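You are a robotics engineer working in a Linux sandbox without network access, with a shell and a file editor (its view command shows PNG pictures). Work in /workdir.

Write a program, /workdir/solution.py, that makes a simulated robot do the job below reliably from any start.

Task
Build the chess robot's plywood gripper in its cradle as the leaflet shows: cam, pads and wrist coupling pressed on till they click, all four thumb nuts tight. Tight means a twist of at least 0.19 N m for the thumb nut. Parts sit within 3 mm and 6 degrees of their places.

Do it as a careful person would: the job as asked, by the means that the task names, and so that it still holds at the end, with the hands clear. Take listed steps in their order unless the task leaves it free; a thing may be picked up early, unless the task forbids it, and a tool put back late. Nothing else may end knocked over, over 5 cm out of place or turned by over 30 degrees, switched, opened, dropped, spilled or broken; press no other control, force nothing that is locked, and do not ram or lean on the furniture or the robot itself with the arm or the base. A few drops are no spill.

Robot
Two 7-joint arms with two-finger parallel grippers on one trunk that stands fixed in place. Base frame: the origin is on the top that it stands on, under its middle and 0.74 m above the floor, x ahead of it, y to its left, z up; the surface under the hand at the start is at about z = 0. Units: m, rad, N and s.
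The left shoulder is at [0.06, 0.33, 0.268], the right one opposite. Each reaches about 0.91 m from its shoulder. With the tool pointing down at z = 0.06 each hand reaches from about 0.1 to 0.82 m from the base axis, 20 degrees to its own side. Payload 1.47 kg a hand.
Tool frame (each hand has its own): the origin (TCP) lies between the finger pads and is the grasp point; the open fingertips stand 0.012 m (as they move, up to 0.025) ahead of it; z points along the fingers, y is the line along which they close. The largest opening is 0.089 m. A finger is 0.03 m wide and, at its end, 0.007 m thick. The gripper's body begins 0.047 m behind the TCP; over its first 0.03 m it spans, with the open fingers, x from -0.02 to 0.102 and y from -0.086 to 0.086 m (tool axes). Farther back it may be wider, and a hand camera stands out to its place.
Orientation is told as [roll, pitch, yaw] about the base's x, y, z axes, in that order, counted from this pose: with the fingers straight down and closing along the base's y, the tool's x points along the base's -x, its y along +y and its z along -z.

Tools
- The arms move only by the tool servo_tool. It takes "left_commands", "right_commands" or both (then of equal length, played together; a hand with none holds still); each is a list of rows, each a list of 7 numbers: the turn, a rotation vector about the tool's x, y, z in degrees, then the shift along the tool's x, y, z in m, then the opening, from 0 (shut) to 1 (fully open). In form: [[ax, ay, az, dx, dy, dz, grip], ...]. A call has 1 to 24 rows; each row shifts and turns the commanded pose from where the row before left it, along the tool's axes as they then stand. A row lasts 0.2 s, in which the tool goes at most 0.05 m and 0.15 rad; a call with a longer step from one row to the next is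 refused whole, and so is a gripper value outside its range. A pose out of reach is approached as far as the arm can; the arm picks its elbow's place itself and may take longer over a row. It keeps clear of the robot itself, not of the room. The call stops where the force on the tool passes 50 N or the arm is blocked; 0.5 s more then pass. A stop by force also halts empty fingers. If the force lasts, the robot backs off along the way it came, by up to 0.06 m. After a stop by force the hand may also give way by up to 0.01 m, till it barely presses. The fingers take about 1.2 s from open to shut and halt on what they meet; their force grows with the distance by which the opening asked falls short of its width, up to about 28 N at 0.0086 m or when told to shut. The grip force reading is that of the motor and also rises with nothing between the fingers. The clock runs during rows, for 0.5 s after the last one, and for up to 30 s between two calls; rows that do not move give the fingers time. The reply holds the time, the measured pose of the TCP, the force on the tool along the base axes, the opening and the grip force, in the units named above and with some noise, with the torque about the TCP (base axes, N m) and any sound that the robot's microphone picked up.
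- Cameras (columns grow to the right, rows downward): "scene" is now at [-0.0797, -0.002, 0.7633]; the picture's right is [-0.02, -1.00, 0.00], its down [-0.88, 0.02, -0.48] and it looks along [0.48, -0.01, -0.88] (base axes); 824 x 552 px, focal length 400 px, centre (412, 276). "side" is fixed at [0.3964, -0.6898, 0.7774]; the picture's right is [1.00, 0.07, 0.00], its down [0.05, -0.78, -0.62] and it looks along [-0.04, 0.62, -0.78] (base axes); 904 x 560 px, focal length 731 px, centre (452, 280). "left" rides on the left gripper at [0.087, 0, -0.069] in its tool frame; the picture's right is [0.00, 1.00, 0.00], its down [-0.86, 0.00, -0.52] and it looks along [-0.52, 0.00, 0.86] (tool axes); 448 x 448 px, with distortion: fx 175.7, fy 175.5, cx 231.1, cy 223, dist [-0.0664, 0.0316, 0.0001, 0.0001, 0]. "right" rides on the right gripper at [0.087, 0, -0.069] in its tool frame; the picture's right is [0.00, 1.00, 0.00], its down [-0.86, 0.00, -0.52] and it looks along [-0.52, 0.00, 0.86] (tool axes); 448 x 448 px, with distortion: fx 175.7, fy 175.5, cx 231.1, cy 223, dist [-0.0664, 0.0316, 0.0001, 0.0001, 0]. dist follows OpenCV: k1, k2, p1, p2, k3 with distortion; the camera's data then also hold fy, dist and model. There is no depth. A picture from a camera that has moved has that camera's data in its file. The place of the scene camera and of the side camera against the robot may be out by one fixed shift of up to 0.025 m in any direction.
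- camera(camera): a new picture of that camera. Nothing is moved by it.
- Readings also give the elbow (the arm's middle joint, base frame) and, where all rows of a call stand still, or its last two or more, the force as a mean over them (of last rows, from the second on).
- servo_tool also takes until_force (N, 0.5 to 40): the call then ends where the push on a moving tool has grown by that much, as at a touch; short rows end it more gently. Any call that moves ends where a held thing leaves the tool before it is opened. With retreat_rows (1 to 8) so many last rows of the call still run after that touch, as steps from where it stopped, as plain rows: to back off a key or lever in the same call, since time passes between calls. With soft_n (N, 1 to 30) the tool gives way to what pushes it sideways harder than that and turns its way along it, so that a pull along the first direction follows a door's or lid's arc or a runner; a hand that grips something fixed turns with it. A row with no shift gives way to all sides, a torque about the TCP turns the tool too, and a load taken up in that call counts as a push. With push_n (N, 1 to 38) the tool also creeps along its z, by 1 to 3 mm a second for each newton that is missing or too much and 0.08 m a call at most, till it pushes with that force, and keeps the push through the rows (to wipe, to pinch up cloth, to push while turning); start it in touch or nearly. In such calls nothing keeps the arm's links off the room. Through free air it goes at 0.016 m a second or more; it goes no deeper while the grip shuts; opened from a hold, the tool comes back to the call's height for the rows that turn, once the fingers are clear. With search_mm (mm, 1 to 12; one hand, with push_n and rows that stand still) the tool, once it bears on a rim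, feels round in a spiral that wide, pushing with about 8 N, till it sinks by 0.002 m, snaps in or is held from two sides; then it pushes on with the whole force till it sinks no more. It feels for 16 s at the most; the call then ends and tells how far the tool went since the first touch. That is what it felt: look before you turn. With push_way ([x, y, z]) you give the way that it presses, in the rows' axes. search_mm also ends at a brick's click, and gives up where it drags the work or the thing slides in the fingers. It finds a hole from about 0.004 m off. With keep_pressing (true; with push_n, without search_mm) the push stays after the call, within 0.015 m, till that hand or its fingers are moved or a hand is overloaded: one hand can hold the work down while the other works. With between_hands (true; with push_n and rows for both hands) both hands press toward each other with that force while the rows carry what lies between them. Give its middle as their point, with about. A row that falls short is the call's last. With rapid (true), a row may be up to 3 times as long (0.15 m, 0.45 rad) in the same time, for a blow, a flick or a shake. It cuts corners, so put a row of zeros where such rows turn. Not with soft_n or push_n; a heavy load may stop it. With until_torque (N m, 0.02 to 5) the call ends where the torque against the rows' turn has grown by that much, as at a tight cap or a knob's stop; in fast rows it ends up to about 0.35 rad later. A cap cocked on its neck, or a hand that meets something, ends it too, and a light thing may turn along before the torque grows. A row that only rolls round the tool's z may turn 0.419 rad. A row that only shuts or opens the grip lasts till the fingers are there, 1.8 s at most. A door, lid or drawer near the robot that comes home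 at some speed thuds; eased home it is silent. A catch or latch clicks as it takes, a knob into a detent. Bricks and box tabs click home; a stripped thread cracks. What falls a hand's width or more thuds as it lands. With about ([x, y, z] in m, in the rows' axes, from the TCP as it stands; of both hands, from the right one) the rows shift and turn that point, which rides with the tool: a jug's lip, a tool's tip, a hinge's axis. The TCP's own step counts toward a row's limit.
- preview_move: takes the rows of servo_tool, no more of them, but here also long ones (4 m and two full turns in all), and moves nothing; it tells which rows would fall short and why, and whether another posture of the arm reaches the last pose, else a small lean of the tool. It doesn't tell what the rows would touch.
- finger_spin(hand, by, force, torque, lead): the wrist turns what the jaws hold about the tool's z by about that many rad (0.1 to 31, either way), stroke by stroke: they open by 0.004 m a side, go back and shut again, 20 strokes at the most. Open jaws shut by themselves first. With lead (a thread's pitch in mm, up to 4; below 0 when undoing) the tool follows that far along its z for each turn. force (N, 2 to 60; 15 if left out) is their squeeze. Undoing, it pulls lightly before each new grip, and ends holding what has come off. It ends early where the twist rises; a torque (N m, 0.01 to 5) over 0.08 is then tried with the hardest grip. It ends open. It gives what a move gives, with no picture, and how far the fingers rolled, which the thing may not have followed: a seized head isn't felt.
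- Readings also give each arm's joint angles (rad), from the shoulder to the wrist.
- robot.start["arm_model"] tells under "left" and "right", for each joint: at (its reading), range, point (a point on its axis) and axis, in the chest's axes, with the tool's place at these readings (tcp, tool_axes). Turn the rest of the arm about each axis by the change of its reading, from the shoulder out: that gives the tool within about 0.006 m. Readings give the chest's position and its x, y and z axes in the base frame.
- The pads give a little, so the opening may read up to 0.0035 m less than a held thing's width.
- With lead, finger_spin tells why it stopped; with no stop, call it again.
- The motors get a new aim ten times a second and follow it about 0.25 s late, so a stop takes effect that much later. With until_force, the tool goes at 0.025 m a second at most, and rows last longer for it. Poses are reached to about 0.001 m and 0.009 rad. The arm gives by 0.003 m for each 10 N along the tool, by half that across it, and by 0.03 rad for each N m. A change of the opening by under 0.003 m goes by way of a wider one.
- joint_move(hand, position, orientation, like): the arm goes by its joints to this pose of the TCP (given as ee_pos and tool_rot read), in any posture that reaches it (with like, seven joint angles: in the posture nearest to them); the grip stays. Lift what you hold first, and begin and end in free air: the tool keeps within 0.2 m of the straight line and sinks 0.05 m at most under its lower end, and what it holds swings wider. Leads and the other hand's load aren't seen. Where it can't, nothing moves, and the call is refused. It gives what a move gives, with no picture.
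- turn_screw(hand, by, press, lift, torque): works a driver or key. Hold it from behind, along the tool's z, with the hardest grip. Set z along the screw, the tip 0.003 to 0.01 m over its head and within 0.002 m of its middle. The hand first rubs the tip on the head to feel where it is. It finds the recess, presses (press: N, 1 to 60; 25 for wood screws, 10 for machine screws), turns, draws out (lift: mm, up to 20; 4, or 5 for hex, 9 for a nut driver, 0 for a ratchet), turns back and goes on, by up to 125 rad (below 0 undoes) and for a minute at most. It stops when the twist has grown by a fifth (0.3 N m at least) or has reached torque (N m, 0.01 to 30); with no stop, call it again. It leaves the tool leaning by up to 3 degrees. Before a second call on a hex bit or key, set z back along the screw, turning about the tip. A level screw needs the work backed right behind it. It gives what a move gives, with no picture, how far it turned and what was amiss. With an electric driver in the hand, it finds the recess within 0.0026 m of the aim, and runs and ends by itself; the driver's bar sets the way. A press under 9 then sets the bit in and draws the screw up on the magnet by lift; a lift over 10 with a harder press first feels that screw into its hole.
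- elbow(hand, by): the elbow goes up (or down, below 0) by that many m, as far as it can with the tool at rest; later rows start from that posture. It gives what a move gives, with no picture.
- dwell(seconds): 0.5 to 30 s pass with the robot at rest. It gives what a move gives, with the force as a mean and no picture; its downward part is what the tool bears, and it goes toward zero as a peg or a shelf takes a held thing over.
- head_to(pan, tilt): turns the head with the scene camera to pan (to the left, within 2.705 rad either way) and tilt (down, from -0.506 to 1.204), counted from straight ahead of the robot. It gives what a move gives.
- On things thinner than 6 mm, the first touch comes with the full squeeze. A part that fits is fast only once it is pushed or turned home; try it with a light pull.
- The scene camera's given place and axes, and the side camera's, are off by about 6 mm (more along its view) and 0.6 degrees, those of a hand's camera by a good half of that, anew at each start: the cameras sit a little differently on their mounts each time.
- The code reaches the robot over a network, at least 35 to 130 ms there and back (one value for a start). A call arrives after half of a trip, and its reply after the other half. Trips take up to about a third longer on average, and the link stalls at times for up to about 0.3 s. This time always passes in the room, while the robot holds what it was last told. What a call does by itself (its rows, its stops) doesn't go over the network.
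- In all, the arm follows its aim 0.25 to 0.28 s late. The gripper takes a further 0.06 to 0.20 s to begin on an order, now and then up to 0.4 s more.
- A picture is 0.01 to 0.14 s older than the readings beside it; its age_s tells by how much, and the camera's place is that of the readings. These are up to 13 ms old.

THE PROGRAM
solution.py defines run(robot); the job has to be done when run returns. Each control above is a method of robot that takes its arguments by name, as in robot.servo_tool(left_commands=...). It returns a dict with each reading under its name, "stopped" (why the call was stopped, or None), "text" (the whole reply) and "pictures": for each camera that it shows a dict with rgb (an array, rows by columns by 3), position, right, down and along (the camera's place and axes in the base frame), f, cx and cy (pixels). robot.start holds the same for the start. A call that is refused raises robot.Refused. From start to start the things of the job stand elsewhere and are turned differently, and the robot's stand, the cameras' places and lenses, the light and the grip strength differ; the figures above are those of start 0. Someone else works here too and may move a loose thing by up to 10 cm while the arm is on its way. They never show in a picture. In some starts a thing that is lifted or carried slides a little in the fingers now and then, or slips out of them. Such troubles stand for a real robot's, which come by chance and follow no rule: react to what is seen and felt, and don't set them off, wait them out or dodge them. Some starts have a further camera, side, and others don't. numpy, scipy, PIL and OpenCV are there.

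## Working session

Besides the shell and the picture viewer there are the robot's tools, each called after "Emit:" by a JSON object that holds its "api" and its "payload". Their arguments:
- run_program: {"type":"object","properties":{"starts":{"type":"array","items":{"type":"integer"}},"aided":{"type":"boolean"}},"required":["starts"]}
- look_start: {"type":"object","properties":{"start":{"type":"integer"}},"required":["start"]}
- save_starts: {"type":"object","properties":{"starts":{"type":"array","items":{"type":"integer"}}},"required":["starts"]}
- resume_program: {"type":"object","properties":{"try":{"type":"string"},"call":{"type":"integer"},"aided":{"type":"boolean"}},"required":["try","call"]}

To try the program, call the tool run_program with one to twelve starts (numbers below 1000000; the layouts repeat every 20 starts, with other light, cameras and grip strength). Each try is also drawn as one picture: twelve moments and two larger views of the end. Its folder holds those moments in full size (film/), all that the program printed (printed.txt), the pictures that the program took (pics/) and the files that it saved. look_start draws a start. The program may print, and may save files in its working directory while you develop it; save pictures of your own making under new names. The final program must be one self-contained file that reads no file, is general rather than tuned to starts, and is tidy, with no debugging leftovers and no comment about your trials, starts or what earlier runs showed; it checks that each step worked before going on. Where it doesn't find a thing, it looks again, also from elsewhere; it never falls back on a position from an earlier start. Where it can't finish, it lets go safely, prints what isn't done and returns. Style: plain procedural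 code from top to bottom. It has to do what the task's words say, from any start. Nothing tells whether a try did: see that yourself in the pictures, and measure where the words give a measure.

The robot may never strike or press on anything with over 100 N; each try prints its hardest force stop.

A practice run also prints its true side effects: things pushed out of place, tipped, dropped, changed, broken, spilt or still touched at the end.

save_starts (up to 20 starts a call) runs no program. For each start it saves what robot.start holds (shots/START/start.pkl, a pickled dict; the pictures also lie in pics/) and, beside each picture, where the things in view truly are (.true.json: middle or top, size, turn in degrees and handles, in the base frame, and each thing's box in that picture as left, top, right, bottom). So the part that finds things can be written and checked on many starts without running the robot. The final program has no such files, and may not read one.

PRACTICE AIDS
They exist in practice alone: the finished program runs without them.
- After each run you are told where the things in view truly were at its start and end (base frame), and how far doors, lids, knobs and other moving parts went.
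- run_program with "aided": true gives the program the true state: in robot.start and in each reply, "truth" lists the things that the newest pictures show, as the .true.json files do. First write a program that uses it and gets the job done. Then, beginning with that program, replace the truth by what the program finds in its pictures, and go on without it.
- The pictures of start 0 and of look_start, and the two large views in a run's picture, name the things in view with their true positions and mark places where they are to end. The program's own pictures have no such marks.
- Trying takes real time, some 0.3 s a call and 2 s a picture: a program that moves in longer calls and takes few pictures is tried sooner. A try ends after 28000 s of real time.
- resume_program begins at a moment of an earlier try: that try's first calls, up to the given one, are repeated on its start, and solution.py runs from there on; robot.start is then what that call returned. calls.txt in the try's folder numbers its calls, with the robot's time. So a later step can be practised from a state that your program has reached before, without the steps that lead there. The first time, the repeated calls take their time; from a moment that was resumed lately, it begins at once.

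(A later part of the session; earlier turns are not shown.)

Emit:
{"api": "run_program", "payload": {"starts": [40,41,42,43,44,45,46,47,48,49], "aided": true}}

```text
start 40: the program crashed; ended at 3304 s after 1768 calls; force stops 0; side effects: none; picture: runs/029_start40/film.png
truly, at the start (base frame, m): servo motor middle [0.177, 0.181, 0.017], turned -5.0 degrees; pivot bush middle [0.325, 0.248, 0.033], turned 126.0 degrees; plywood finger middle [0.289, 0.14, 0.026], turned 160.0 degrees; collar middle [0.253, -0.046, 0.019], turned -85.0 degrees; pivot bush middle [0.455, 0.165, 0.033], turned -146.0 degrees; plywood finger middle [0.243, 0.318, 0.026], turned -174.0 degrees; collar middle [0.379, 0.325, 0.019], turned 1.0 degrees; spacer middle [0.516, -0.103, 0.039], turned 42.0 degrees; spacer middle [0.196, -0.26, 0.006], turned -96.0 degrees; spacer middle [0.334, -0.295, 0.039], turned 91.0 degrees; spacer middle [0.204, -0.084, 0.025], turned -119.0 degrees; cover plate middle [0.416, -0.181, 0.026], turned -179.0 degrees; oval cam middle [0.39, 0.254, 0.02], turned -80.0 degrees; grip pad middle [0.448, 0.072, 0.021], turned -114.0 degrees; grip pad middle [0.321, -0.117, 0.021], turned 136.0 degrees; thumb nut middle [0.474, -0.379, 0.021], turned -131.0 degrees
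truly, at the end (base frame, m): servo motor middle [0.451, -0.024, 0.04], turned -91.0 degrees; pivot bush middle [0.402, 0.001, 0.042], turned 154.0 degrees; plywood finger middle [0.376, -0.001, 0.061], turned -82.0 degrees; collar middle [0.401, -0.047, 0.066], turned 45.0 degrees; pivot bush middle [0.401, -0.047, 0.042], turned -45.0 degrees; plywood finger middle [0.377, -0.051, 0.061], turned -86.0 degrees; collar middle [0.402, 0.001, 0.066], turned 19.0 degrees; spacer middle [0.377, 0.022, 0.047], turned -19.0 degrees; spacer middle [0.375, -0.068, 0.047], turned 85.0 degrees; spacer middle [0.465, -0.07, 0.047], turned -135.0 degrees; spacer middle [0.467, 0.021, 0.047], turned -85.0 degrees; cover plate middle [0.422, -0.023, 0.083], turned 179.0 degrees; oval cam middle [0.441, -0.024, 0.056], turned -97.0 degrees; grip pad middle [0.304, -0.054, 0.068], turned 10.0 degrees; grip pad middle [0.304, -0.013, 0.068], turned 24.0 degrees; thumb nut middle [0.377, 0.022, 0.084], turned 124.0 degrees
Trying again, as the servo is not where it was seen.
Trying again, as the fingers met something on their way down.
LIKE MISSED left [ 0.9948 -0.037   0.      2.167   0.      1.0114 -1.3626] [ 0.735 -0.04   0.257  2.169  0.014  1.009 -1.37 ]
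LIKE MISSED left [ 0.8386  0.0455  0.      2.0711  0.      1.0249 -2.3031] [ 0.632  0.049  0.211  2.07  -0.016  1.025 -2.292]
LIKE MISSED left [ 1.2917  0.0071  0.      2.1165  0.      1.0179 -1.852 ] [ 0.939  0.009  0.353  2.117 -0.005  1.018 -1.848]
Trying again, as a nut does not get tight.
Trying again, as a nut does not get tight.
Trying again, as a nut does not get tight.
Trying again, as a nut does not get tight.
Trying again, as a nut does not get tight.
Trying again, as a nut does not get tight.
Trying again, as a nut does not get tight.
Trying again, as a nut does not get tight.
Trying again, as a nut does not get tight.
Trying again, as a nut does not get tight.
Trying again, as a nut does not get tight.
Trying again, as the right arm was stopped on its way.
Traceback (most recent call last):
  File "solution.py", line 1913, in run
    try: _run(robot)
         ~~~~^^^^^^^
  File "solution.py", line 1855, in run
    assemble()
    ~~~~~~~~^^
  File "solution.py", line 1923, in assemble
    _assemble()
    ~~~~~~~~~^^
  File "solution.py", line 1832, in assemble
    work_on(step, mishaps[step])
    ~~~~~~~^^^^^^^^^^^^^^^^^^^^^
  File "solution.py", line 1927, in work_on
    if os.path.exists('/workdir/dev/STOP') or ARM['reading']['clock']>3300: raise SystemError('dev stop')
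                                                                            ^^^^^^^^^^^^^^^^^^^^^^^^^^^^^
SystemError: dev stop

start 41: the program ran to its end; ended at 1451 s after 1006 calls; force stops 0; side effects: none; picture: runs/029_start41/film.png
truly, at the start (base frame, m): servo motor middle [0.182, 0.216, 0.01], turned -108.0 degrees; pivot bush middle [0.513, 0.171, 0.033], turned 39.0 degrees; plywood finger middle [0.386, 0.172, 0.026], turned -90.0 degrees; collar middle [0.485, 0.38, 0.005], turned 78.0 degrees; pivot bush middle [0.36, 0.262, 0.033], turned 145.0 degrees; plywood finger middle [0.233, 0.055, 0.026], turned 88.0 degrees; collar middle [0.479, 0.115, 0.019], turned -44.0 degrees; spacer middle [0.169, -0.234, 0.025], turned 66.0 degrees; spacer middle [0.5, -0.011, 0.039], turned -166.0 degrees; spacer middle [0.248, -0.049, 0.039], turned -85.0 degrees; spacer middle [0.255, -0.09, 0.039], turned -38.0 degrees; cover plate middle [0.451, -0.344, 0.026], turned 165.0 degrees; oval cam middle [0.545, 0.264, 0.006], turned 28.0 degrees; grip pad middle [0.441, 0.312, 0.021], turned -143.0 degrees; grip pad middle [0.343, 0.396, 0.007], turned -162.0 degrees; thumb nut middle [0.51, 0.066, 0.021], turned -109.0 degrees
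truly, at the end (base frame, m): servo motor middle [0.451, -0.024, 0.043], turned -90.0 degrees; pivot bush middle [0.4, -0.047, 0.042], turned 56.0 degrees; plywood finger middle [0.376, 0.002, 0.061], turned -91.0 degrees; collar middle [0.401, 0.001, 0.066], turned -69.0 degrees; pivot bush middle [0.401, 0.001, 0.042], turned -155.0 degrees; plywood finger middle [0.375, -0.049, 0.061], turned -91.0 degrees; collar middle [0.4, -0.047, 0.066], turned -29.0 degrees; spacer middle [0.169, -0.234, 0.025], turned 66.0 degrees; spacer middle [0.411, 0.237, 0.039], turned -136.0 degrees; spacer middle [0.248, -0.049, 0.039], turned -85.0 degrees; spacer middle [0.255, -0.09, 0.039], turned -38.0 degrees; cover plate middle [0.451, -0.344, 0.026], turned 165.0 degrees; oval cam middle [0.444, -0.024, 0.06], turned 90.0 degrees; grip pad middle [0.302, -0.047, 0.068], turned -159.0 degrees; grip pad middle [0.303, 0.002, 0.068], turned 172.0 degrees; thumb nut middle [0.51, 0.066, 0.021], turned -109.0 degrees
Trying again, as the fingers met something on their way down.
Trying again, as the fingers do not stay straight.
Trying again, as the fingers do not stay straight.
Trying again, as the fingers do not stay straight.
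Trying again, as the fingers do not stay straight.
Trying again, as the fingers do not stay straight.
Trying again, as the fingers do not stay straight.
Trying again, as the fingers do not stay straight.
Trying again, as the fingers do not stay straight.
Trying again, as the fingers do not stay straight.
Stopped, as the spacer could not be fitted.  Not done: spacer, spacer, spacer, spacer, cover, nut, nut, nut, nut, coupling.

start 42: the program crashed; ended at 3324 s after 1852 calls; force stops 0; side effects: none; picture: runs/029_start42/film.png
truly, at the start (base frame, m): servo motor middle [0.485, 0.387, 0.017], turned -55.0 degrees; pivot bush middle [0.501, 0.291, 0.033], turned 51.0 degrees; plywood finger middle [0.21, 0.164, 0.024], turned -92.0 degrees; collar middle [0.182, -0.009, 0.005], turned -41.0 degrees; pivot bush middle [0.31, 0.369, 0.019], turned 152.0 degrees; plywood finger middle [0.386, 0.1, 0.026], turned -90.0 degrees; collar middle [0.207, 0.068, 0.009], turned -91.0 degrees; spacer middle [0.292, -0.371, 0.039], turned -54.0 degrees; spacer middle [0.268, 0.085, 0.039], turned -36.0 degrees; spacer middle [0.343, -0.427, 0.024], turned -7.0 degrees; spacer middle [0.183, -0.252, 0.025], turned -145.0 degrees; cover plate middle [0.439, -0.199, 0.026], turned -90.0 degrees; oval cam middle [0.21, 0.325, 0.013], turned -3.0 degrees; grip pad middle [0.191, 0.256, 0.007], turned -34.0 degrees; grip pad middle [0.232, -0.053, 0.021], turned 110.0 degrees; thumb nut middle [0.187, -0.362, 0.007], turned -155.0 degrees
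truly, at the end (base frame, m): servo motor middle [0.451, -0.024, 0.04], turned -91.0 degrees; pivot bush middle [0.401, 0.0, 0.042], turned 36.0 degrees; plywood finger middle [0.377, -0.002, 0.061], turned -81.0 degrees; collar middle [0.401, 0.0, 0.066], turned -76.0 degrees; pivot bush middle [0.401, -0.048, 0.042], turned -179.0 degrees; plywood finger middle [0.377, -0.051, 0.061], turned -86.0 degrees; collar middle [0.401, -0.048, 0.066], turned 46.0 degrees; spacer middle [0.465, -0.07, 0.047], turned -24.0 degrees; spacer middle [0.467, 0.02, 0.047], turned -58.0 degrees; spacer middle [0.375, -0.068, 0.047], turned -113.0 degrees; spacer middle [0.377, 0.022, 0.047], turned -7.0 degrees; cover plate middle [0.421, -0.024, 0.083], turned -91.0 degrees; oval cam middle [0.441, -0.024, 0.056], turned -92.0 degrees; grip pad middle [0.305, -0.014, 0.068], turned 154.0 degrees; grip pad middle [0.304, -0.054, 0.068], turned 87.0 degrees; thumb nut middle [0.433, -0.204, 0.021], turned 135.0 degrees
Trying again, as the right finger does not go on.
Trying again, as a nut does not get tight.
Trying again, as a nut does not get tight.
Trying again, as a nut does not get tight.
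LIKE MISSED right [ 0.5693  0.0715  0.      2.0402 -0.      1.0296 -1.2619] [ 0.368  0.075  0.206  2.037 -0.019  1.035 -1.25 ]
Trying again, as a nut does not get tight.
Trying again, as a nut does not get tight.
Trying again, as a nut does not get tight.
Trying again, as the fingers met something on their way down.
Trying again, as no grip on the nut has room.
Trying again, as the fingers met something on their way down.
Trying again, as no grip on the nut has room.
REFUSED right [-0.2291  0.4304  0.      1.912   0.8203  1.8525 -2.5649] it found no way there; nothing moved
Traceback (most recent call last):
  File "solution.py", line 1913, in run
    try: _run(robot)
         ~~~~^^^^^^^
  File "solution.py", line 1855, in run
    assemble()
    ~~~~~~~~^^
  File "solution.py", line 1923, in assemble
    _assemble()
    ~~~~~~~~~^^
  File "solution.py", line 1832, in assemble
    work_on(step, mishaps[step])
    ~~~~~~~^^^^^^^^^^^^^^^^^^^^^
  File "solution.py", line 1927, in work_on
    if os.path.exists('/workdir/dev/STOP') or ARM['reading']['clock']>3300: raise SystemError('dev stop')
                                                                            ^^^^^^^^^^^^^^^^^^^^^^^^^^^^^
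SystemError: dev stop

start 43: the program ran to its end; ended at 633 s after 426 calls; force stops 0; side effects: none; picture: runs/029_start43/film.png
truly, at the start (base frame, m): servo motor middle [0.243, 0.297, 0.031], turned -54.0 degrees; pivot bush middle [0.232, 0.224, 0.033], turned -107.0 degrees; plywood finger middle [0.168, 0.112, 0.012], turned -172.0 degrees; collar middle [0.53, 0.197, 0.009], turned 64.0 degrees; pivot bush middle [0.494, 0.339, 0.033], turned 146.0 degrees; plywood finger middle [0.396, 0.143, 0.026], turned -78.0 degrees; collar middle [0.275, 0.185, 0.019], turned 46.0 degrees; spacer middle [0.412, -0.368, 0.039], turned -7.0 degrees; spacer middle [0.365, -0.396, 0.039], turned -120.0 degrees; spacer middle [0.197, -0.406, 0.006], turned 93.0 degrees; spacer middle [0.266, -0.014, 0.039], turned -39.0 degrees; cover plate middle [0.404, -0.194, 0.026], turned 69.0 degrees; oval cam middle [0.292, 0.383, 0.006], turned 123.0 degrees; grip pad middle [0.395, 0.208, 0.021], turned -117.0 degrees; grip pad middle [0.258, -0.207, 0.021], turned -45.0 degrees; thumb nut middle [0.386, -0.307, 0.021], turned -35.0 degrees
truly, at the end (base frame, m): servo motor middle [0.452, -0.024, 0.04], turned -90.0 degrees; pivot bush middle [0.401, -0.047, 0.042], turned -98.0 degrees; plywood finger middle [0.376, 0.002, 0.061], turned -92.0 degrees; collar middle [0.53, 0.197, 0.009], turned 64.0 degrees; pivot bush middle [0.402, 0.0, 0.042], turned 116.0 degrees; plywood finger middle [0.376, -0.049, 0.061], turned -90.0 degrees; collar middle [0.402, 0.001, 0.066], turned -14.0 degrees; spacer middle [0.412, -0.368, 0.039], turned -7.0 degrees; spacer middle [0.365, -0.396, 0.039], turned -120.0 degrees; spacer middle [0.197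, -0.406, 0.006], turned 93.0 degrees; spacer middle [0.266, -0.014, 0.039], turned -39.0 degrees; cover plate middle [0.404, -0.194, 0.026], turned 69.0 degrees; oval cam middle [0.442, -0.024, 0.056], turned 89.0 degrees; grip pad middle [0.395, 0.208, 0.021], turned -117.0 degrees; grip pad middle [0.258, -0.207, 0.021], turned -45.0 degrees; thumb nut middle [0.386, -0.307, 0.021], turned -35.0 degrees
Trying again, as the left finger has slipped out.
Trying again, as no grip on the collar has room.
Trying again, as no grip on the collar has room.
Trying again, as no grip on the collar has room.
Trying again, as no grip on the collar has room.
Trying again, as no grip on the collar has room.
Trying again, as no grip on the collar has room.
Trying again, as no grip on the collar has room.
Trying again, as no grip on the collar has room.
Trying again, as no grip on the collar has room.
Stopped, as the collar could not be fitted.  Not done: collar, pad, pad, spacer, spacer, spacer, spacer, cover, nut, nut, nut, nut, coupling.

start 44: the program ran to its end; ended at 386 s after 246 calls; force stops 0; side effects: none; picture: runs/029_start44/film.png
truly, at the start (base frame, m): servo motor middle [0.553, 0.302, 0.017], turned -79.0 degrees; pivot bush middle [0.433, 0.281, 0.033], turned -54.0 degrees; plywood finger middle [0.21, 0.263, 0.019], turned -172.0 degrees; collar middle [0.226, 0.108, 0.019], turned 146.0 degrees; pivot bush middle [0.549, 0.357, 0.019], turned 108.0 degrees; plywood finger middle [0.431, 0.178, 0.026], turned -60.0 degrees; collar middle [0.249, 0.012, 0.019], turned 8.0 degrees; spacer middle [0.294, -0.153, 0.039], turned 144.0 degrees; spacer middle [0.257, -0.076, 0.039], turned 13.0 degrees; spacer middle [0.167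, -0.317, 0.025], turned 114.0 degrees; spacer middle [0.324, -0.383, 0.039], turned 104.0 degrees; cover plate middle [0.439, -0.199, 0.026], turned -90.0 degrees; oval cam middle [0.353, 0.281, 0.02], turned -22.0 degrees; grip pad middle [0.173, 0.069, 0.007], turned -101.0 degrees; grip pad middle [0.465, -0.111, 0.021], turned -118.0 degrees; thumb nut middle [0.187, -0.247, 0.007], turned -29.0 degrees
truly, at the end (base frame, m): servo motor middle [0.451, -0.024, 0.04], turned -90.0 degrees; pivot bush middle [0.401, 0.001, 0.042], turned -83.0 degrees; plywood finger middle [0.21, 0.263, 0.019], turned -172.0 degrees; collar middle [0.226, 0.108, 0.019], turned 146.0 degrees; pivot bush middle [0.401, -0.047, 0.042], turned 126.0 degrees; plywood finger middle [0.431, 0.178, 0.026], turned -60.0 degrees; collar middle [0.249, 0.012, 0.019], turned 8.0 degrees; spacer middle [0.294, -0.153, 0.039], turned 144.0 degrees; spacer middle [0.257, -0.076, 0.039], turned 13.0 degrees; spacer middle [0.167, -0.317, 0.025], turned 114.0 degrees; spacer middle [0.324, -0.383, 0.039], turned 104.0 degrees; cover plate middle [0.439, -0.199, 0.026], turned -90.0 degrees; oval cam middle [0.441, -0.024, 0.056], turned -90.0 degrees; grip pad middle [0.173, 0.069, 0.007], turned -101.0 degrees; grip pad middle [0.465, -0.111, 0.021], turned -118.0 degrees; thumb nut middle [0.187, -0.247, 0.007], turned -29.0 degrees
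Trying again, as no grip on the left finger has room.
Trying again, as no grip on the left finger has room.
Trying again, as no grip on the left finger has room.
Trying again, as no grip on the left finger has room.
Trying again, as no grip on the left finger has room.
Trying again, as no grip on the left finger has room.
Trying again, as no grip on the left finger has room.
Trying again, as no grip on the left finger has room.
Trying again, as no grip on the left finger has room.
Stopped, as the left finger could not be fitted.  Not done: left finger, right finger, collar, collar, pad, pad, spacer, spacer, spacer, spacer, cover, nut, nut, nut, nut, coupling.

start 45: the program ran to its end; ended at 3312 s after 1930 calls; force stops 0; side effects: none; picture: runs/029_start45/film.png
truly, at the start (base frame, m): servo motor middle [0.202, 0.129, 0.024], turned 71.0 degrees; pivot bush middle [0.301, 0.307, 0.033], turned -147.0 degrees; plywood finger middle [0.367, 0.137, 0.026], turned 159.0 degrees; collar middle [0.466, 0.157, 0.019], turned -112.0 degrees; pivot bush middle [0.421, 0.272, 0.033], turned 66.0 degrees; plywood finger middle [0.201, -0.13, 0.012], turned 2.0 degrees; collar middle [0.209, -0.001, 0.009], turned -74.0 degrees; spacer middle [0.516, 0.038, 0.039], turned -34.0 degrees; spacer middle [0.509, -0.325, 0.039], turned 124.0 degrees; spacer middle [0.508, -0.383, 0.039], turned 69.0 degrees; spacer middle [0.196, -0.305, 0.006], turned 88.0 degrees; cover plate middle [0.411, -0.191, 0.026], turned 97.0 degrees; oval cam middle [0.481, 0.253, 0.02], turned -62.0 degrees; grip pad middle [0.233, 0.069, 0.021], turned -85.0 degrees; grip pad middle [0.239, 0.259, 0.021], turned 132.0 degrees; thumb nut middle [0.388, -0.297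, 0.021], turned 113.0 degrees
truly, at the end (base frame, m): servo motor middle [0.451, -0.023, 0.04], turned -90.0 degrees; pivot bush middle [0.402, 0.001, 0.042], turned -138.0 degrees; plywood finger middle [0.377, 0.0, 0.061], turned -83.0 degrees; collar middle [0.402, 0.001, 0.066], turned -70.0 degrees; pivot bush middle [0.402, -0.047, 0.042], turned 155.0 degrees; plywood finger middle [0.377, -0.05, 0.061], turned -88.0 degrees; spacer middle [0.377, 0.022, 0.047], turned -53.0 degrees; spacer middle [0.466, -0.069, 0.047], turned -84.0 degrees; spacer middle [0.467, 0.021, 0.047], turned 129.0 degrees; spacer middle [0.376, -0.068, 0.047], turned 7.0 degrees; cover plate middle [0.422, -0.024, 0.083], turned 89.0 degrees; oval cam middle [0.441, -0.023, 0.056], turned -90.0 degrees; grip pad middle [0.305, -0.011, 0.068], turned -90.0 degrees; grip pad middle [0.304, -0.051, 0.068], turned 84.0 degrees; thumb nut middle [0.467, 0.021, 0.084], turned 80.0 degrees; thumb nut middle [0.376, -0.068, 0.084], turned 102.0 degrees
LIKE MISSED right [ 1.3597  0.0043  0.      2.1393 -0.2494  0.9681 -1.6431] [ 1.154  0.005  0.206  2.136 -0.25   0.972 -1.641]
Trying again, as the fingers missed the cam.
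Trying again, as the fingers met something on their way down.
Trying again, as the fingers met something on their way down.
LIKE MISSED left [ 0.7646  0.0517  0.      2.0637 -0.0001  1.0261 -2.3762] [ 0.545  0.051  0.22   2.066 -0.012  1.023 -2.37 ]
Trying again, as the fingers met something on their way down.
LIKE MISSED right [-0.1173 -0.0306  0.      2.1601 -0.0001  1.012   2.7612] [ 0.124 -0.031 -0.241  2.159 -0.003  1.012  2.763]
Trying again, as the fingers met something on their way down.
Trying again, as the fingers met something on their way down.
Trying again, as a nut does not get tight.
Trying again, as the fingers met something on their way down.
Trying again, as a nut does not get tight.
Trying again, as a nut does not get tight.
Trying again, as a nut does not get tight.
Trying again, as a nut does not get tight.
Trying again, as the fingers met something on their way down.
REFUSED left [ 1.553   0.0096 -0.3     2.4885 -0.8112  1.7344  2.6693] it found no way there; nothing moved
LIKE MISSED right [-0.9202  0.038   0.6     2.471   0.7079  1.7847 -2.7099] [-0.716  0.042  0.396  2.466  0.71   1.792 -2.716]
Trying again, as a nut does not get tight.
Trying again, as the fingers met something on their way down.
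Trying again, as the fingers met something on their way down.
Trying again, as the fingers met something on their way down.
Trying again, as the fingers met something on their way down.
Trying again, as the fingers met something on their way down.
Trying again, as the fingers met something on their way down.
Trying again, as the fingers met something on their way down.
Trying again, as the fingers met something on their way down.
Trying again, as the fingers met something on their way down.
Stopped, as the pads are not straight.  Not done: .

start 46: the program crashed; ended at 3319 s after 2483 calls; force stops 0; side effects: none; picture: runs/029_start46/film.png
truly, at the start (base frame, m): servo motor middle [0.484, 0.34, 0.017], turned -169.0 degrees; pivot bush middle [0.253, 0.13, 0.033], turned -136.0 degrees; plywood finger middle [0.264, 0.19, 0.026], turned -98.0 degrees; collar middle [0.54, 0.311, 0.005], turned -174.0 degrees; pivot bush middle [0.277, 0.275, 0.033], turned 66.0 degrees; plywood finger middle [0.555, 0.224, 0.021], turned 120.0 degrees; collar middle [0.237, 0.257, 0.019], turned 46.0 degrees; spacer middle [0.545, -0.379, 0.025], turned 76.0 degrees; spacer middle [0.314, -0.193, 0.039], turned 103.0 degrees; spacer middle [0.186, -0.013, 0.025], turned 127.0 degrees; spacer middle [0.275, -0.16, 0.039], turned 166.0 degrees; cover plate middle [0.439, -0.249, 0.026], turned -90.0 degrees; oval cam middle [0.385, 0.206, 0.02], turned -132.0 degrees; grip pad middle [0.171, -0.07, 0.007], turned 104.0 degrees; grip pad middle [0.284, -0.023, 0.021], turned 66.0 degrees; thumb nut middle [0.498, -0.363, 0.021], turned -138.0 degrees
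truly, at the end (base frame, m): servo motor middle [0.452, -0.087, 0.039], turned 86.0 degrees; pivot bush middle [0.402, -0.098, 0.042], turned -136.0 degrees; plywood finger middle [0.379, -0.044, 0.071], turned -104.0 degrees; collar middle [0.54, 0.311, 0.005], turned -174.0 degrees; pivot bush middle [0.401, -0.05, 0.042], turned 61.0 degrees; plywood finger middle [0.555, 0.224, 0.021], turned 120.0 degrees; collar middle [0.237, 0.257, 0.019], turned 46.0 degrees; spacer middle [0.545, -0.379, 0.025], turned 76.0 degrees; spacer middle [0.314, -0.193, 0.039], turned 103.0 degrees; spacer middle [0.186, -0.013, 0.025], turned 127.0 degrees; spacer middle [0.275, -0.16, 0.039], turned 166.0 degrees; cover plate middle [0.439, -0.249, 0.026], turned -90.0 degrees; oval cam middle [0.442, -0.103, 0.039], turned 151.0 degrees; grip pad middle [0.171, -0.07, 0.007], turned 104.0 degrees; grip pad middle [0.374, 0.107, 0.021], turned 100.0 degrees; thumb nut middle [0.498, -0.363, 0.021], turned -138.0 degrees
Trying again, as the fingers met something on their way down.
Traceback (most recent call last):
  File "solution.py", line 1913, in run
    try: _run(robot)
         ~~~~^^^^^^^
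  File "solution.py", line 1855, in run
    assemble()
    ~~~~~~~~^^
  File "solution.py", line 1923, in assemble
    _assemble()
    ~~~~~~~~~^^
  File "solution.py", line 1832, in assemble
    work_on(step, mishaps[step])
    ~~~~~~~^^^^^^^^^^^^^^^^^^^^^
  File "solution.py", line 1927, in work_on
    if os.path.exists('/workdir/dev/STOP') or ARM['reading']['clock']>3300: raise SystemError('dev stop')
                                                                            ^^^^^^^^^^^^^^^^^^^^^^^^^^^^^
SystemError: dev stop

start 47: the program ran to its end; ended at 2842 s after 1617 calls; force stops 0; side effects: none; picture: runs/029_start47/film.png
truly, at the start (base frame, m): servo motor middle [0.542, 0.232, 0.017], turned 19.0 degrees; pivot bush middle [0.291, 0.349, 0.033], turned -74.0 degrees; plywood finger middle [0.407, 0.183, 0.026], turned -101.0 degrees; collar middle [0.469, 0.324, 0.019], turned -109.0 degrees; pivot bush middle [0.446, 0.254, 0.033], turned -69.0 degrees; plywood finger middle [0.386, 0.1, 0.026], turned -90.0 degrees; collar middle [0.472, 0.398, 0.005], turned 39.0 degrees; spacer middle [0.376, -0.419, 0.025], turned 28.0 degrees; spacer middle [0.187, -0.126, 0.025], turned -99.0 degrees; spacer middle [0.171, -0.233, 0.025], turned 36.0 degrees; spacer middle [0.282, -0.043, 0.039], turned -166.0 degrees; cover plate middle [0.445, -0.224, 0.026], turned -170.0 degrees; oval cam middle [0.222, 0.295, 0.02], turned 125.0 degrees; grip pad middle [0.19, 0.231, 0.007], turned 113.0 degrees; grip pad middle [0.34, -0.095, 0.021], turned -93.0 degrees; thumb nut middle [0.333, -0.175, 0.021], turned 72.0 degrees
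truly, at the end (base frame, m): servo motor middle [0.45, -0.024, 0.04], turned -90.0 degrees; pivot bush middle [0.401, -0.048, 0.042], turned -49.0 degrees; plywood finger middle [0.376, 0.001, 0.061], turned -90.0 degrees; collar middle [0.4, -0.048, 0.066], turned -107.0 degrees; pivot bush middle [0.401, 0.0, 0.042], turned -75.0 degrees; plywood finger middle [0.376, -0.05, 0.061], turned -90.0 degrees; collar middle [0.401, 0.0, 0.066], turned -6.0 degrees; spacer middle [0.376, 0.021, 0.047], turned -8.0 degrees; spacer middle [0.465, 0.021, 0.047], turned -73.0 degrees; spacer middle [0.465, -0.069, 0.047], turned -83.0 degrees; spacer middle [0.375, -0.069, 0.047], turned -144.0 degrees; cover plate middle [0.42, -0.024, 0.083], turned -90.0 degrees; oval cam middle [0.44, -0.024, 0.056], turned -90.0 degrees; grip pad middle [0.303, -0.048, 0.068], turned -146.0 degrees; grip pad middle [0.303, 0.0, 0.068], turned -7.0 degrees; thumb nut middle [0.376, 0.021, 0.084], turned -59.0 degrees
Trying again, as the fingers met something on their way down.
Trying again, as the bush is not where it was seen.
Trying again, as the fingers met something on their way down.
Trying again, as the pad does not click this way up.
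LIKE MISSED left [ 0.8645  0.0007  0.      2.1664 -0.2124  0.8487 -2.1466] [ 1.168  0.    -0.304  2.168 -0.213  0.846 -2.149]
LIKE MISSED left [ 1.2836  0.0206  0.      2.1011 -0.      1.0199 -1.86  ] [ 1.031  0.023  0.25   2.1   -0.002  1.023 -1.861]
LIKE MISSED right [ 0.837   0.0424  0.      2.0752  0.      1.024  -1.7804] [ 0.6    0.045  0.241  2.073 -0.014  1.025 -1.766]
Trying again, as a nut does not get tight.
Trying again, as the fingers met something on their way down.
Trying again, as a nut does not get tight.
Trying again, as the fingers met something on their way down.
Trying again, as the fingers met something on their way down.
Trying again, as a nut does not get tight.
Trying again, as the fingers met something on their way down.
Trying again, as the fingers met something on their way down.
Trying again, as the fingers met something on their way down.
Trying again, as the fingers met something on their way down.
Trying again, as the fingers met something on their way down.
Trying again, as the fingers met something on their way down.
Trying again, as the fingers met something on their way down.
The gripper is built.

start 48: the program crashed; ended at 3436 s after 1816 calls; force stops 0; side effects: none; picture: runs/029_start48/film.png
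truly, at the start (base frame, m): servo motor middle [0.505, 0.397, 0.017], turned -57.0 degrees; pivot bush middle [0.359, 0.407, 0.019], turned 155.0 degrees; plywood finger middle [0.263, 0.207, 0.026], turned -61.0 degrees; collar middle [0.46, 0.119, 0.019], turned -18.0 degrees; pivot bush middle [0.422, 0.345, 0.033], turned 42.0 degrees; plywood finger middle [0.165, -0.1, 0.012], turned -5.0 degrees; collar middle [0.235, 0.327, 0.019], turned 134.0 degrees; spacer middle [0.233, -0.041, 0.039], turned -25.0 degrees; spacer middle [0.397, -0.359, 0.039], turned -150.0 degrees; spacer middle [0.26, -0.35, 0.039], turned 82.0 degrees; spacer middle [0.312, -0.106, 0.039], turned -103.0 degrees; cover plate middle [0.439, -0.199, 0.026], turned -90.0 degrees; oval cam middle [0.343, 0.09, 0.02], turned 153.0 degrees; grip pad middle [0.517, 0.264, 0.021], turned -137.0 degrees; grip pad middle [0.21, 0.097, 0.008], turned -70.0 degrees; thumb nut middle [0.315, -0.157, 0.021], turned 59.0 degrees
truly, at the end (base frame, m): servo motor middle [0.45, -0.024, 0.04], turned -91.0 degrees; pivot bush middle [0.4, -0.047, 0.042], turned -145.0 degrees; plywood finger middle [0.375, -0.001, 0.061], turned -83.0 degrees; collar middle [0.401, 0.001, 0.066], turned -12.0 degrees; pivot bush middle [0.401, 0.001, 0.042], turned 89.0 degrees; plywood finger middle [0.376, -0.051, 0.061], turned -86.0 degrees; collar middle [0.4, -0.047, 0.066], turned -106.0 degrees; spacer middle [0.467, 0.02, 0.047], turned -66.0 degrees; spacer middle [0.376, 0.022, 0.047], turned 157.0 degrees; spacer middle [0.464, -0.069, 0.047], turned 53.0 degrees; spacer middle [0.374, -0.068, 0.047], turned -7.0 degrees; cover plate middle [0.42, -0.023, 0.083], turned -1.0 degrees; oval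 cam middle [0.44, -0.024, 0.056], turned 89.0 degrees; grip pad middle [0.303, -0.012, 0.068], turned -165.0 degrees; grip pad middle [0.303, -0.054, 0.068], turned -77.0 degrees; thumb nut middle [0.376, 0.022, 0.084], turned 10.0 degrees
Trying again, as the fingers met something on their way down.
Trying again, as the fingers met something on their way down.
LIKE MISSED right [ 0.8378  0.0352  0.      2.0841 -0.      1.0224 -1.5181] [ 0.463  0.038  0.382  2.08  -0.017  1.025 -1.501]
Trying again, as a nut does not get tight.
LIKE MISSED right [ 0.576   0.0649  0.      2.0484 -0.      1.0284 -2.0417] [ 0.356  0.068  0.225  2.046 -0.014  1.028 -2.028]
Trying again, as a nut does not get tight.
Trying again, as a nut does not get tight.
Trying again, as a nut does not get tight.
Trying again, as a nut does not get tight.
Trying again, as a nut does not get tight.
Trying again, as the fingers met something on their way down.
Trying again, as a nut does not get tight.
Trying again, as a nut does not get tight.
Trying again, as a nut does not get tight.
Trying again, as the fingers met something on their way down.
Trying again, as a nut does not get tight.
Traceback (most recent call last):
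  File "solution.py", line 1913, in run
    try: _run(robot)
         ~~~~^^^^^^^
  File "solution.py", line 1855, in run
    assemble()
    ~~~~~~~~^^
  File "solution.py", line 1923, in assemble
    _assemble()
    ~~~~~~~~~^^
  File "solution.py", line 1832, in assemble
    work_on(step, mishaps[step])
    ~~~~~~~^^^^^^^^^^^^^^^^^^^^^
  File "solution.py", line 1927, in work_on
    if os.path.exists('/workdir/dev/STOP') or ARM['reading']['clock']>3300: raise SystemError('dev stop')
                                                                            ^^^^^^^^^^^^^^^^^^^^^^^^^^^^^
SystemError: dev stop

start 49: the program crashed; ended at 3305 s after 1823 calls; force stops 0; side effects: gr pad0 is still touched; picture: runs/029_start49/film.png
truly, at the start (base frame, m): servo motor middle [0.252, 0.246, 0.031], turned 160.0 degrees; pivot bush middle [0.383, 0.248, 0.033], turned 28.0 degrees; plywood finger middle [0.386, 0.173, 0.026], turned -90.0 degrees; collar middle [0.333, 0.258, 0.019], turned 158.0 degrees; pivot bush middle [0.42, 0.382, 0.019], turned 12.0 degrees; plywood finger middle [0.386, 0.1, 0.026], turned -90.0 degrees; collar middle [0.266, 0.389, 0.005], turned -57.0 degrees; spacer middle [0.33, -0.302, 0.039], turned -70.0 degrees; spacer middle [0.242, -0.4, 0.039], turned -88.0 degrees; spacer middle [0.504, -0.106, 0.039], turned 114.0 degrees; spacer middle [0.271, -0.403, 0.02], turned 4.0 degrees; cover plate middle [0.445, -0.221, 0.026], turned 81.0 degrees; oval cam middle [0.216, 0.297, 0.018], turned -103.0 degrees; grip pad middle [0.498, 0.272, 0.021], turned -84.0 degrees; grip pad middle [0.359, 0.337, 0.021], turned -157.0 degrees; thumb nut middle [0.273, -0.239, 0.021], turned -23.0 degrees
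truly, at the end (base frame, m): servo motor middle [0.45, -0.023, 0.04], turned -90.0 degrees; pivot bush middle [0.401, -0.047, 0.042], turned 42.0 degrees; plywood finger middle [0.377, 0.0, 0.061], turned -83.0 degrees; collar middle [0.401, 0.001, 0.066], turned 146.0 degrees; pivot bush middle [0.401, 0.001, 0.042], turned 21.0 degrees; plywood finger middle [0.375, -0.048, 0.061], turned -91.0 degrees; collar middle [0.401, -0.047, 0.066], turned -75.0 degrees; spacer middle [0.466, 0.022, 0.047], turned -112.0 degrees; spacer middle [0.466, -0.068, 0.047], turned -39.0 degrees; spacer middle [0.376, 0.022, 0.047], turned 68.0 degrees; spacer middle [0.376, -0.068, 0.047], turned -7.0 degrees; cover plate middle [0.421, -0.023, 0.083], turned 179.0 degrees; oval cam middle [0.44, -0.023, 0.056], turned -90.0 degrees; grip pad middle [0.304, -0.011, 0.068], turned -108.0 degrees; grip pad middle [0.302, -0.045, 0.068], turned 171.0 degrees; thumb nut middle [0.376, -0.068, 0.084], turned -51.0 degrees
LIKE MISSED left [ 0.1311 -0.0561  0.      2.1885 -0.      1.0091 -2.7498] [ 0.342 -0.059 -0.208  2.19  -0.016  1.007 -2.742]
LIKE MISSED right [ 0.8348  0.0409  0.      2.0768  0.      1.0237 -1.5214] [ 0.618  0.045  0.22   2.072 -0.01   1.028 -1.511]
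Trying again, as a nut does not get tight.
Trying again, as a nut does not get tight.
Trying again, as a nut does not get tight.
Trying again, as a nut does not get tight.
Trying again, as a nut does not get tight.
Trying again, as a nut does not get tight.
Trying again, as a nut does not get tight.
Trying again, as a nut does not get tight.
LIKE MISSED left [ 1.3329  0.0459  0.      2.1213 -0.3652  0.8709 -1.3489] [ 1.122  0.044  0.213  2.122 -0.38   0.874 -1.34 ]
Trying again, as the coupling has slipped out.
Trying again, as the right arm was stopped on its way.
Trying again, as the fingers met something on their way down.
Trying again, as the fingers met something on their way down.
Trying again, as the fingers met something on their way down.
Traceback (most recent call last):
  File "solution.py", line 1913, in run
    try: _run(robot)
         ~~~~^^^^^^^
  File "solution.py", line 1855, in run
    assemble()
    ~~~~~~~~^^
  File "solution.py", line 1923, in assemble
    _assemble()
    ~~~~~~~~~^^
  File "solution.py", line 1832, in assemble
    work_on(step, mishaps[step])
    ~~~~~~~^^^^^^^^^^^^^^^^^^^^^
  File "solution.py", line 1927, in work_on
    if os.path.exists('/workdir/dev/STOP') or ARM['reading']['clock']>3300: raise SystemError('dev stop')
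                                                                            ^^^^^^^^^^^^^^^^^^^^^^^^^^^^^
SystemError: dev stop
```

```bash
cd /workdir/dev; for s in 40 41 42 43 44 45 46 47 48 49; do stat -c '%y' ../runs/029_start$s/log.txt | cut -c12-19; done | tr '\n' ' '; echo; grep -n "stroke\|rolled\|gripped\|step 16" ../runs/029_start47/log.txt | head -60 | cut -c1-150
```

```text
22:15:20 20:37:53 21:50:00 20:21:08 20:16:17 21:51:50 21:20:54 21:31:04 22:03:26 21:55:36 
312:1299.9  170 ==== step 16 nut round 34 calls 805
317:1344.7  175 ==== step 16 nut round 35 calls 828
320:1370.5  177 ==== step 16 nut round 36 calls 850
325:1409.3  184 ==== step 16 nut round 37 calls 871
328:1443.3  186 ==== step 16 nut round 38 calls 893
339:1474.5  188 ==== step 16 nut round 39 calls 910
340:1479.8  188 rolled back [ 0.4  3.1 -0.9] -2.691
341:1482.3  188 gripped 0.0252 [ 0.5 -0.8 -1.1] [0.03 0.01 0.01]
342:1486.5  188 stroke 0 [-1.6  0.2  0.4] [-0.03 -0.02 -0.05] [ 0.7  0.5 -1.3] []
343:1490.9  188 rolled back [ 0.8  0.4 -1.8] -2.457
344:1492.9  188 gripped 0.0256 [ 0.9 -0.4 -0.3] [-0.05  0.   -0.02]
345:1497.1  188 stroke 1 [-2.5 -1.8  1. ] [-0.03  0.   -0.02] [ 0.4  0.1 -1.1] []
346:1501.9  188 rolled back [ 0.8 -0.3 -1.8] -2.443
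347:1504.5  188 gripped 0.0258 [ 0.2 -0.4  0.2] [-0.03  0.03 -0.01]
348:1508.7  188 stroke 2 [-3.   0.2 -0.2] [ 0.03 -0.01  0.02] [ 0.5  0.1 -1.1] []
349:1513.4  188 rolled back [ 0.2  0.2 -1.4] -2.44
350:1515.4  188 gripped 0.0254 [-0.1 -0.4 -0.7] [ 0.01  0.01 -0.02]
351:1519.6  188 stroke 3 [ 0.2 -0.4  0.1] [ 0.   -0.02 -0.04] [ 0.1  0.1 -1.1] []
352:1524.0  188 rolled back [-0.3  0.7 -1.9] -2.456
353:1525.8  188 gripped 0.0259 [0.3 1.2 0.5] [-0.04  0.02  0.02]
354:1530.0  188 stroke 4 [-3.9 -3.1  3.4] [-0.06  0.1  -0.03] [-0.1 -0.7 -1. ] []
355:1534.8  188 rolled back [ 0.3  0.5 -1.1] -2.454
356:1537.4  188 gripped 0.0258 [ 0.3 -0.6  1.2] [ 0.    0.   -0.02]
357:1541.6  188 stroke 5 [-2.5  1.   0.2] [0.   0.   0.01] [ 0.1 -0.4 -0.9] []
358:1546.3  188 rolled back [ 0.3 -0.5 -1.5] -2.445
359:1548.5  188 gripped 0.025 [-0.3 -1.2  0.6] [-0.02 -0.01  0.  ]
360:1552.8  188 stroke 6 [-2.1 -1.8  1.1] [-0.01  0.04  0.17] [ 0.9 -0.8 -1. ] []
361:1557.4  188 rolled back [ 1.4  1.  -0.8] -2.459
362:1559.4  188 gripped 0.026 [ 0.8 -2.4  0.8] [-0.03 -0.02  0.01]
363:1563.6  189 stroke 7 [ 2.5 -0.8  0.2] [ 0.03 -0.05  0.11] [ 1.2  0.1 -0.9] []
364:1568.0  189 rolled back [ 0.9  0.6 -2.1] -2.454
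365:1570.0  189 gripped 0.0256 [ 0.8 -2.1  0.4] [-0.04  0.03  0.05]
366:1574.2  189 stroke 8 [ 2.  -1.5  2.2] [-0.02  0.03  0.1 ] [ 1.4  0.3 -0.4] []
367:1578.6  189 rolled back [ 0.5  0.7 -0.6] -2.466
368:1580.8  189 gripped 0.0257 [ 0.4 -1.3  0.5] [-0.06 -0.01  0.01]
369:1585.0  189 stroke 9 [ 0.2 -0.2  0.3] [-0.04  0.    0.07] [ 1.5  0.1 -0.8] []
370:1589.4  189 rolled back [ 0.6 -0.  -0.4] -2.471
371:1591.4  189 gripped 0.0256 [-0.1 -2.5  0.4] [ 0.03 -0.02  0.04]
372:1595.6  189 stroke 10 [ 1.2 -0.9  2.3] [ 0.01 -0.03  0.07] [ 1.3  0.3 -1.1] []
373:1600.1  189 rolled back [ 0.6 -1.1 -2.1] -2.452
374:1602.1  189 gripped 0.0256 [ 0.6 -1.1  0.2] [-0.05 -0.04  0.01]
375:1606.3  189 stroke 11 [1.1 1.3 1.6] [ 0.07 -0.02  0.1 ] [ 1.5 -0.  -1. ] []
376:1610.9  189 rolled back [ 1.2 -0.7 -0.9] -2.45
377:1613.0  189 gripped 0.0256 [ 0.1 -1.5  0.5] [-0.05 -0.02  0.  ]
378:1617.2  189 stroke 12 [ 2.4 -0.7  2.3] [-0.02 -0.01  0.16] [ 1.2  0.2 -1.4] []
379:1621.6  189 rolled back [ 0.9 -0.3 -1.8] -2.454
380:1623.8  189 gripped 0.0249 [ 0.9 -1.2  0.3] [-0.02 -0.04  0.07]
381:1628.0  189 stroke 13 [ 2.8 -0.2  1.7] [ 0.   -0.03  0.18] [ 1.3  0.3 -1.1] []
382:1632.4  189 rolled back [ 0.7  0.1 -1.7] -2.454
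383:1634.6  189 gripped 0.0253 [ 2.  -1.3  0.1] [-0.02  0.01  0.02]
384:1638.8  189 stroke 14 [ 3.2 -0.1  0.4] [0.02 0.   0.23] [ 0.8 -0.2 -0.2] []
385:1643.4  189 rolled back [-1.2 -0.8 -1.8] -2.461
386:1645.7  189 gripped 0.0257 [1.9 0.2 1. ] [-0.01 -0.04  0.03]
387:1649.9  189 stroke 15 [ 1.6 -1.3 -0.4] [-0.06 -0.07  0.17] [ 1.  -0.  -0.8] []
389:1651.4  189 ==== step 16 nut round 40 calls 992
392:1655.6  189 ==== step 16 nut round 41 calls 995
393:1663.4  189 rolled back [-0.7 -0.3  0.6] -2.457
394:1665.7  189 gripped 0.0256 [ 3.2 -0.3 -0.5] [-0.02 -0.07  0.05]
395:1669.9  189 stroke 0 [ 3.  -0.8  0.3] [-0.05 -0.03  0.2 ] [ 0.8 -0.5 -0.6] []
396:1674.5  189 rolled back [ 0.2  0.1 -1.8] -2.452
```

```bash
cd /workdir/runs; ls 029_start47 | grep -v "^v[0-9]\|^state"; for s in 40 42 45 47 48 49; do echo "== $s"; grep "stroke \|step 1[6-9]" 029_start$s/log.txt | sed -e 's/\[ */[/g' | awk '/step/{if(n)printf("\n"); n=0; next} {split($0,a,/[\[\]]/); m=split(a[4],b," "); printf("%s ",b[3]); n++}' ; done
```

```text
calls.txt
film
film.png
log.txt
pics
printed.txt
solution.py
== 40
-0.05 0.01 -0.05 -0.03 -0.02 0. 0.09 0.08 0.04 0.09 0.05 0.07 0.12 0.12 0.01 0.14 
0.07 0.07 0.07 0.18 0.21 0.08 0.18 0.06 0.08 0.12 0.07 0.08 0.15 0.17 0.11 0.1 
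0.08 0.17 0.05 0.11 0.08 0.09 0.15 0.22 0.19 0.21 0.08 0.22 0.22 0.14 0.22 0.25 
0.16 0.14 0.16 0.15 0.18 0.23 0.16 0.19 0.17 0.07 0.22 0.13 0.24 0.14 0.21 0.27 
0.22 0.11 0.13 0.26 0.26 
0. -0.02 0.03 0.03 -0.02 -0.04 0.17 0.09 0.13 0.11 0.1 0.06 0.11 0.15 0.17 0.17 
0.18 0.21 0.18 0.06 0.22 0.21 0.07 0.04 0.14 0.19 0.19 0.2 0.17 0.18 0.07 0.18 
0.14 0.17 0.21 0.23 0.15 0.21 0.14 0.14 0.19 0.24 0.22 0.17 0.22 0.17 0.13 0.16 
0.19 0.22 0.18 0.23 0.22 0.27 0.23 
-0.06 -0.03 -0.02 0. -0.04 0. 0.12 0.07 0.2 0.25 0.21 0.14 0.09 0.24 -0.04 -0.02 
0.09 -0.05 0.11 0.04 0.08 0.01 0.16 0.1 0.09 0.15 0.09 0.1 0.14 0.07 0.08 -0.03 
0.11 0.02 0.08 0.05 0.01 0.06 0.07 0.18 0.06 0.17 0.15 0.17 0.1 0.18 0.18 0.09 
0.09 0.09 0.1 0.21 0.16 0.04 0.16 0.12 0.16 0.07 0.2 0.2 0.18 0.14 0.24 0.17 
0.2 0.08 0.15 0.02 0.13 0.16 0.03 0.06 0.13 0.2 0.24 0.11 0.08 0.11 0.3 0.27 
== 42
-0.02 -0.06 -0.03 -0.04 -0.06 -0.03 0.14 0.11 0.21 0.13 0.16 0.22 0.17 0.2 0.19 0.19 
0.11 0.01 0.03 0.08 0.03 -0.03 0.17 0.05 -0.02 0.05 0.03 0.02 0.07 0.06 0.01 0.15 
-0.04 0.12 0.09 0.17 0.1 0.2 0.06 0.1 0.15 0.16 0.16 0.23 0.16 0.22 0.06 0.14 
0.11 0.13 0.13 0.24 0.25 
0.02 0.05 -0.01 -0.03 0.03 -0.01 0.05 0.2 0.19 0.18 0.15 0.1 0.1 0.08 0.04 0.1 
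0.2 0.13 0.19 0.16 0.2 0.17 0.19 0.18 0.2 0.22 0.2 0.18 0.23 0.22 0.29 0.24 
0. -0.01 0. -0.04 -0.03 0.04 0.07 0.04 0.19 0.3 0.11 0.13 0.06 0.05 0.07 -0.04 
-0.02 -0.04 -0.02 0.06 0.14 -0.1 0.16 0.16 0.01 0.18 0.03 0.16 0.06 0.14 0.07 0.2 
0.15 0.15 0.25 0.25 
== 45
-0.01 -0.01 0. -0.05 0.03 -0.03 0.17 0.07 0.05 0.08 0.12 0.08 0.07 0.1 0.14 0.12 
0.13 0.13 0.14 0.23 0.12 0.15 0.14 0.18 0.22 0.13 0.17 0.2 0.14 0.19 0.22 0.27 
0.21 0.32 0.3 
0.01 -0.01 -0.01 -0.02 -0.02 0. 0.21 0.12 0.17 0.22 0.19 0.18 0.15 0.19 0.25 0.28 
-0.01 0.01 -0.06 0.02 -0.02 0.02 0.09 0.2 0.12 0.04 0.03 -0.08 0.01 0.11 -0.03 0.07 
0.06 0.06 0.05 0.13 0.14 0.15 0.16 0.19 0.1 0.03 0.18 0.14 0.1 0.21 0.07 0.12 
0.21 0.2 0.06 0.04 0.09 0.23 0.2 0.1 0.31 0.21 0.28 0.07 0.31 0.2 0.25 0.09 
0.28 0.27 
-0.03 -0.04 -0.03 -0.01 -0.03 -0.01 0.28 0.01 0.1 0.09 0.13 0.22 0.15 0.21 0.15 0.21 
0.24 0.21 0.16 0.24 0.2 0.15 0.27 0.29 == 47
-0.05 -0.02 0.02 -0.04 -0.03 0.01 0.17 0.11 0.1 0.07 0.07 0.1 0.16 0.18 0.23 0.17 
0.2 0.15 0.19 0.26 0.25 
0.01 -0.01 0.01 -0.02 0.03 0. 0.13 0.07 0.09 0.15 0.14 0.2 0.23 0.19 0.2 0.25 
0.11 0.26 0.3 
-0.03 0. 0.02 -0.03 -0.02 -0.02 0.09 0.1 0.01 0.01 0.03 0.09 0.17 0.15 0.09 0.18 
0.19 0.21 0.13 0.2 0.17 0.18 0.11 0.17 0.18 0.12 0.3 0.26 
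-0.02 0.01 0. -0.02 0.03 0.03 0.03 0.19 0.19 0.22 0.17 0.22 0.3 0.25 == 48
-0.03 -0.04 0.03 -0.06 -0.02 -0.07 0.14 0.16 0.19 0.16 0.11 -0.07 -0.02 0.09 0.11 0.08 
0.08 0.13 0.15 0.11 -0.02 0.14 0.21 0.09 0.13 0.05 0.25 0.15 0.21 0.27 0.31 
0.01 -0.07 0.01 -0.05 -0.02 -0.01 0.2 -0.07 0.05 0.16 0.09 0.19 0.12 0.19 0.13 0.09 
0.06 0.18 0.11 0.18 0.32 0.34 
0. 0. -0.01 -0.01 -0.04 -0.05 0.23 0.14 0.15 0.19 0.22 0.19 0.24 0.15 0.22 0.12 
0.24 0.15 -0.02 0.24 0.12 0. 0.04 0.08 -0.06 0.07 -0.01 -0.03 0.12 0. 0.1 0.11 
0.18 0.12 0.13 0. 0.01 0.06 0.06 0.22 0.22 0.15 0.06 0.04 0.16 0.12 0.21 0.07 
0.1 0.14 0.08 0.1 0.2 0.11 0.08 0.2 0.1 0.14 0.17 0.15 0.19 0.18 0.25 0.19 
0.29 0.29 
-0.02 -0.03 -0.01 0.02 0. 0.02 0.17 0.17 0.17 0.2 0.14 0.02 0.12 0.15 0.02 0.11 
0.07 0.08 0. 0.09 -0.01 -0.12 0.03 0.09 0.1 0.11 0.03 0.08 0.03 -0.02 0.15 0.1 
0.15 0.08 0.05 0.11 0.15 0.12 0.16 0.09 0.14 0.2 0.08 0.15 0.05 0.11 0.16 0.16 
0.22 0.22 0.17 0.09 0.08 0.24 0.15 0.13 0.14 0.17 0.06 0.18 0.17 0.18 0.14 0.22 == 49
-0.01 -0.06 -0.03 -0.01 -0.04 -0.03 0.16 0.1 0.19 0.28 0.18 0.19 0.17 0.09 -0.06 0.01 
0.11 0.04 0.02 0.05 0.02 0.15 0.18 0.15 0.08 0.11 0.08 0.12 0.12 0.19 0.13 0.2 
0.24 0.24 
-0.02 0. -0.02 -0.03 -0.03 -0.05 0.1 0.08 0.16 0.07 0.11 0.17 0.16 0.17 0.21 0.12 
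0.26 0.24 
-0.03 0.06 -0.04 -0.02 0.02 -0.02 0.1 0.13 0.23 0.2 0.07 0.06 0.07 0.1 0.1 0.15 
0.13 0.15 0.16 0.2 0.21 0.2 0.21 0.13 0.19 0.21 0.15 0.21 0.23 0.19 0.24 0.13 
0.25 0.21 0.3 0.13 0.13 0.27 0.27 
-0.05 -0.01 -0.01 -0.03 -0.05 -0.04 0.08 0.02 0.02 0.01 0.03 0.15 0.03 0.12 0.03 -0.04 
0.05 0.08 0.19 0.15 -0.03 0.04 0.06 0.03 0. 0.04 0.05 0.11 0.1 0.12 0.06 0.14 
0.12 0.16 0.19 0.06 0.11 0.02 0.18 0.07 0.15 0.03 0.13 0.12 0.13 0.17 0.17 0.18 
0.19 0.15 0.11 0.1 0.24 0.16 0.28 0.18 0.24 0.06 0.16 0.28 0.34 
```

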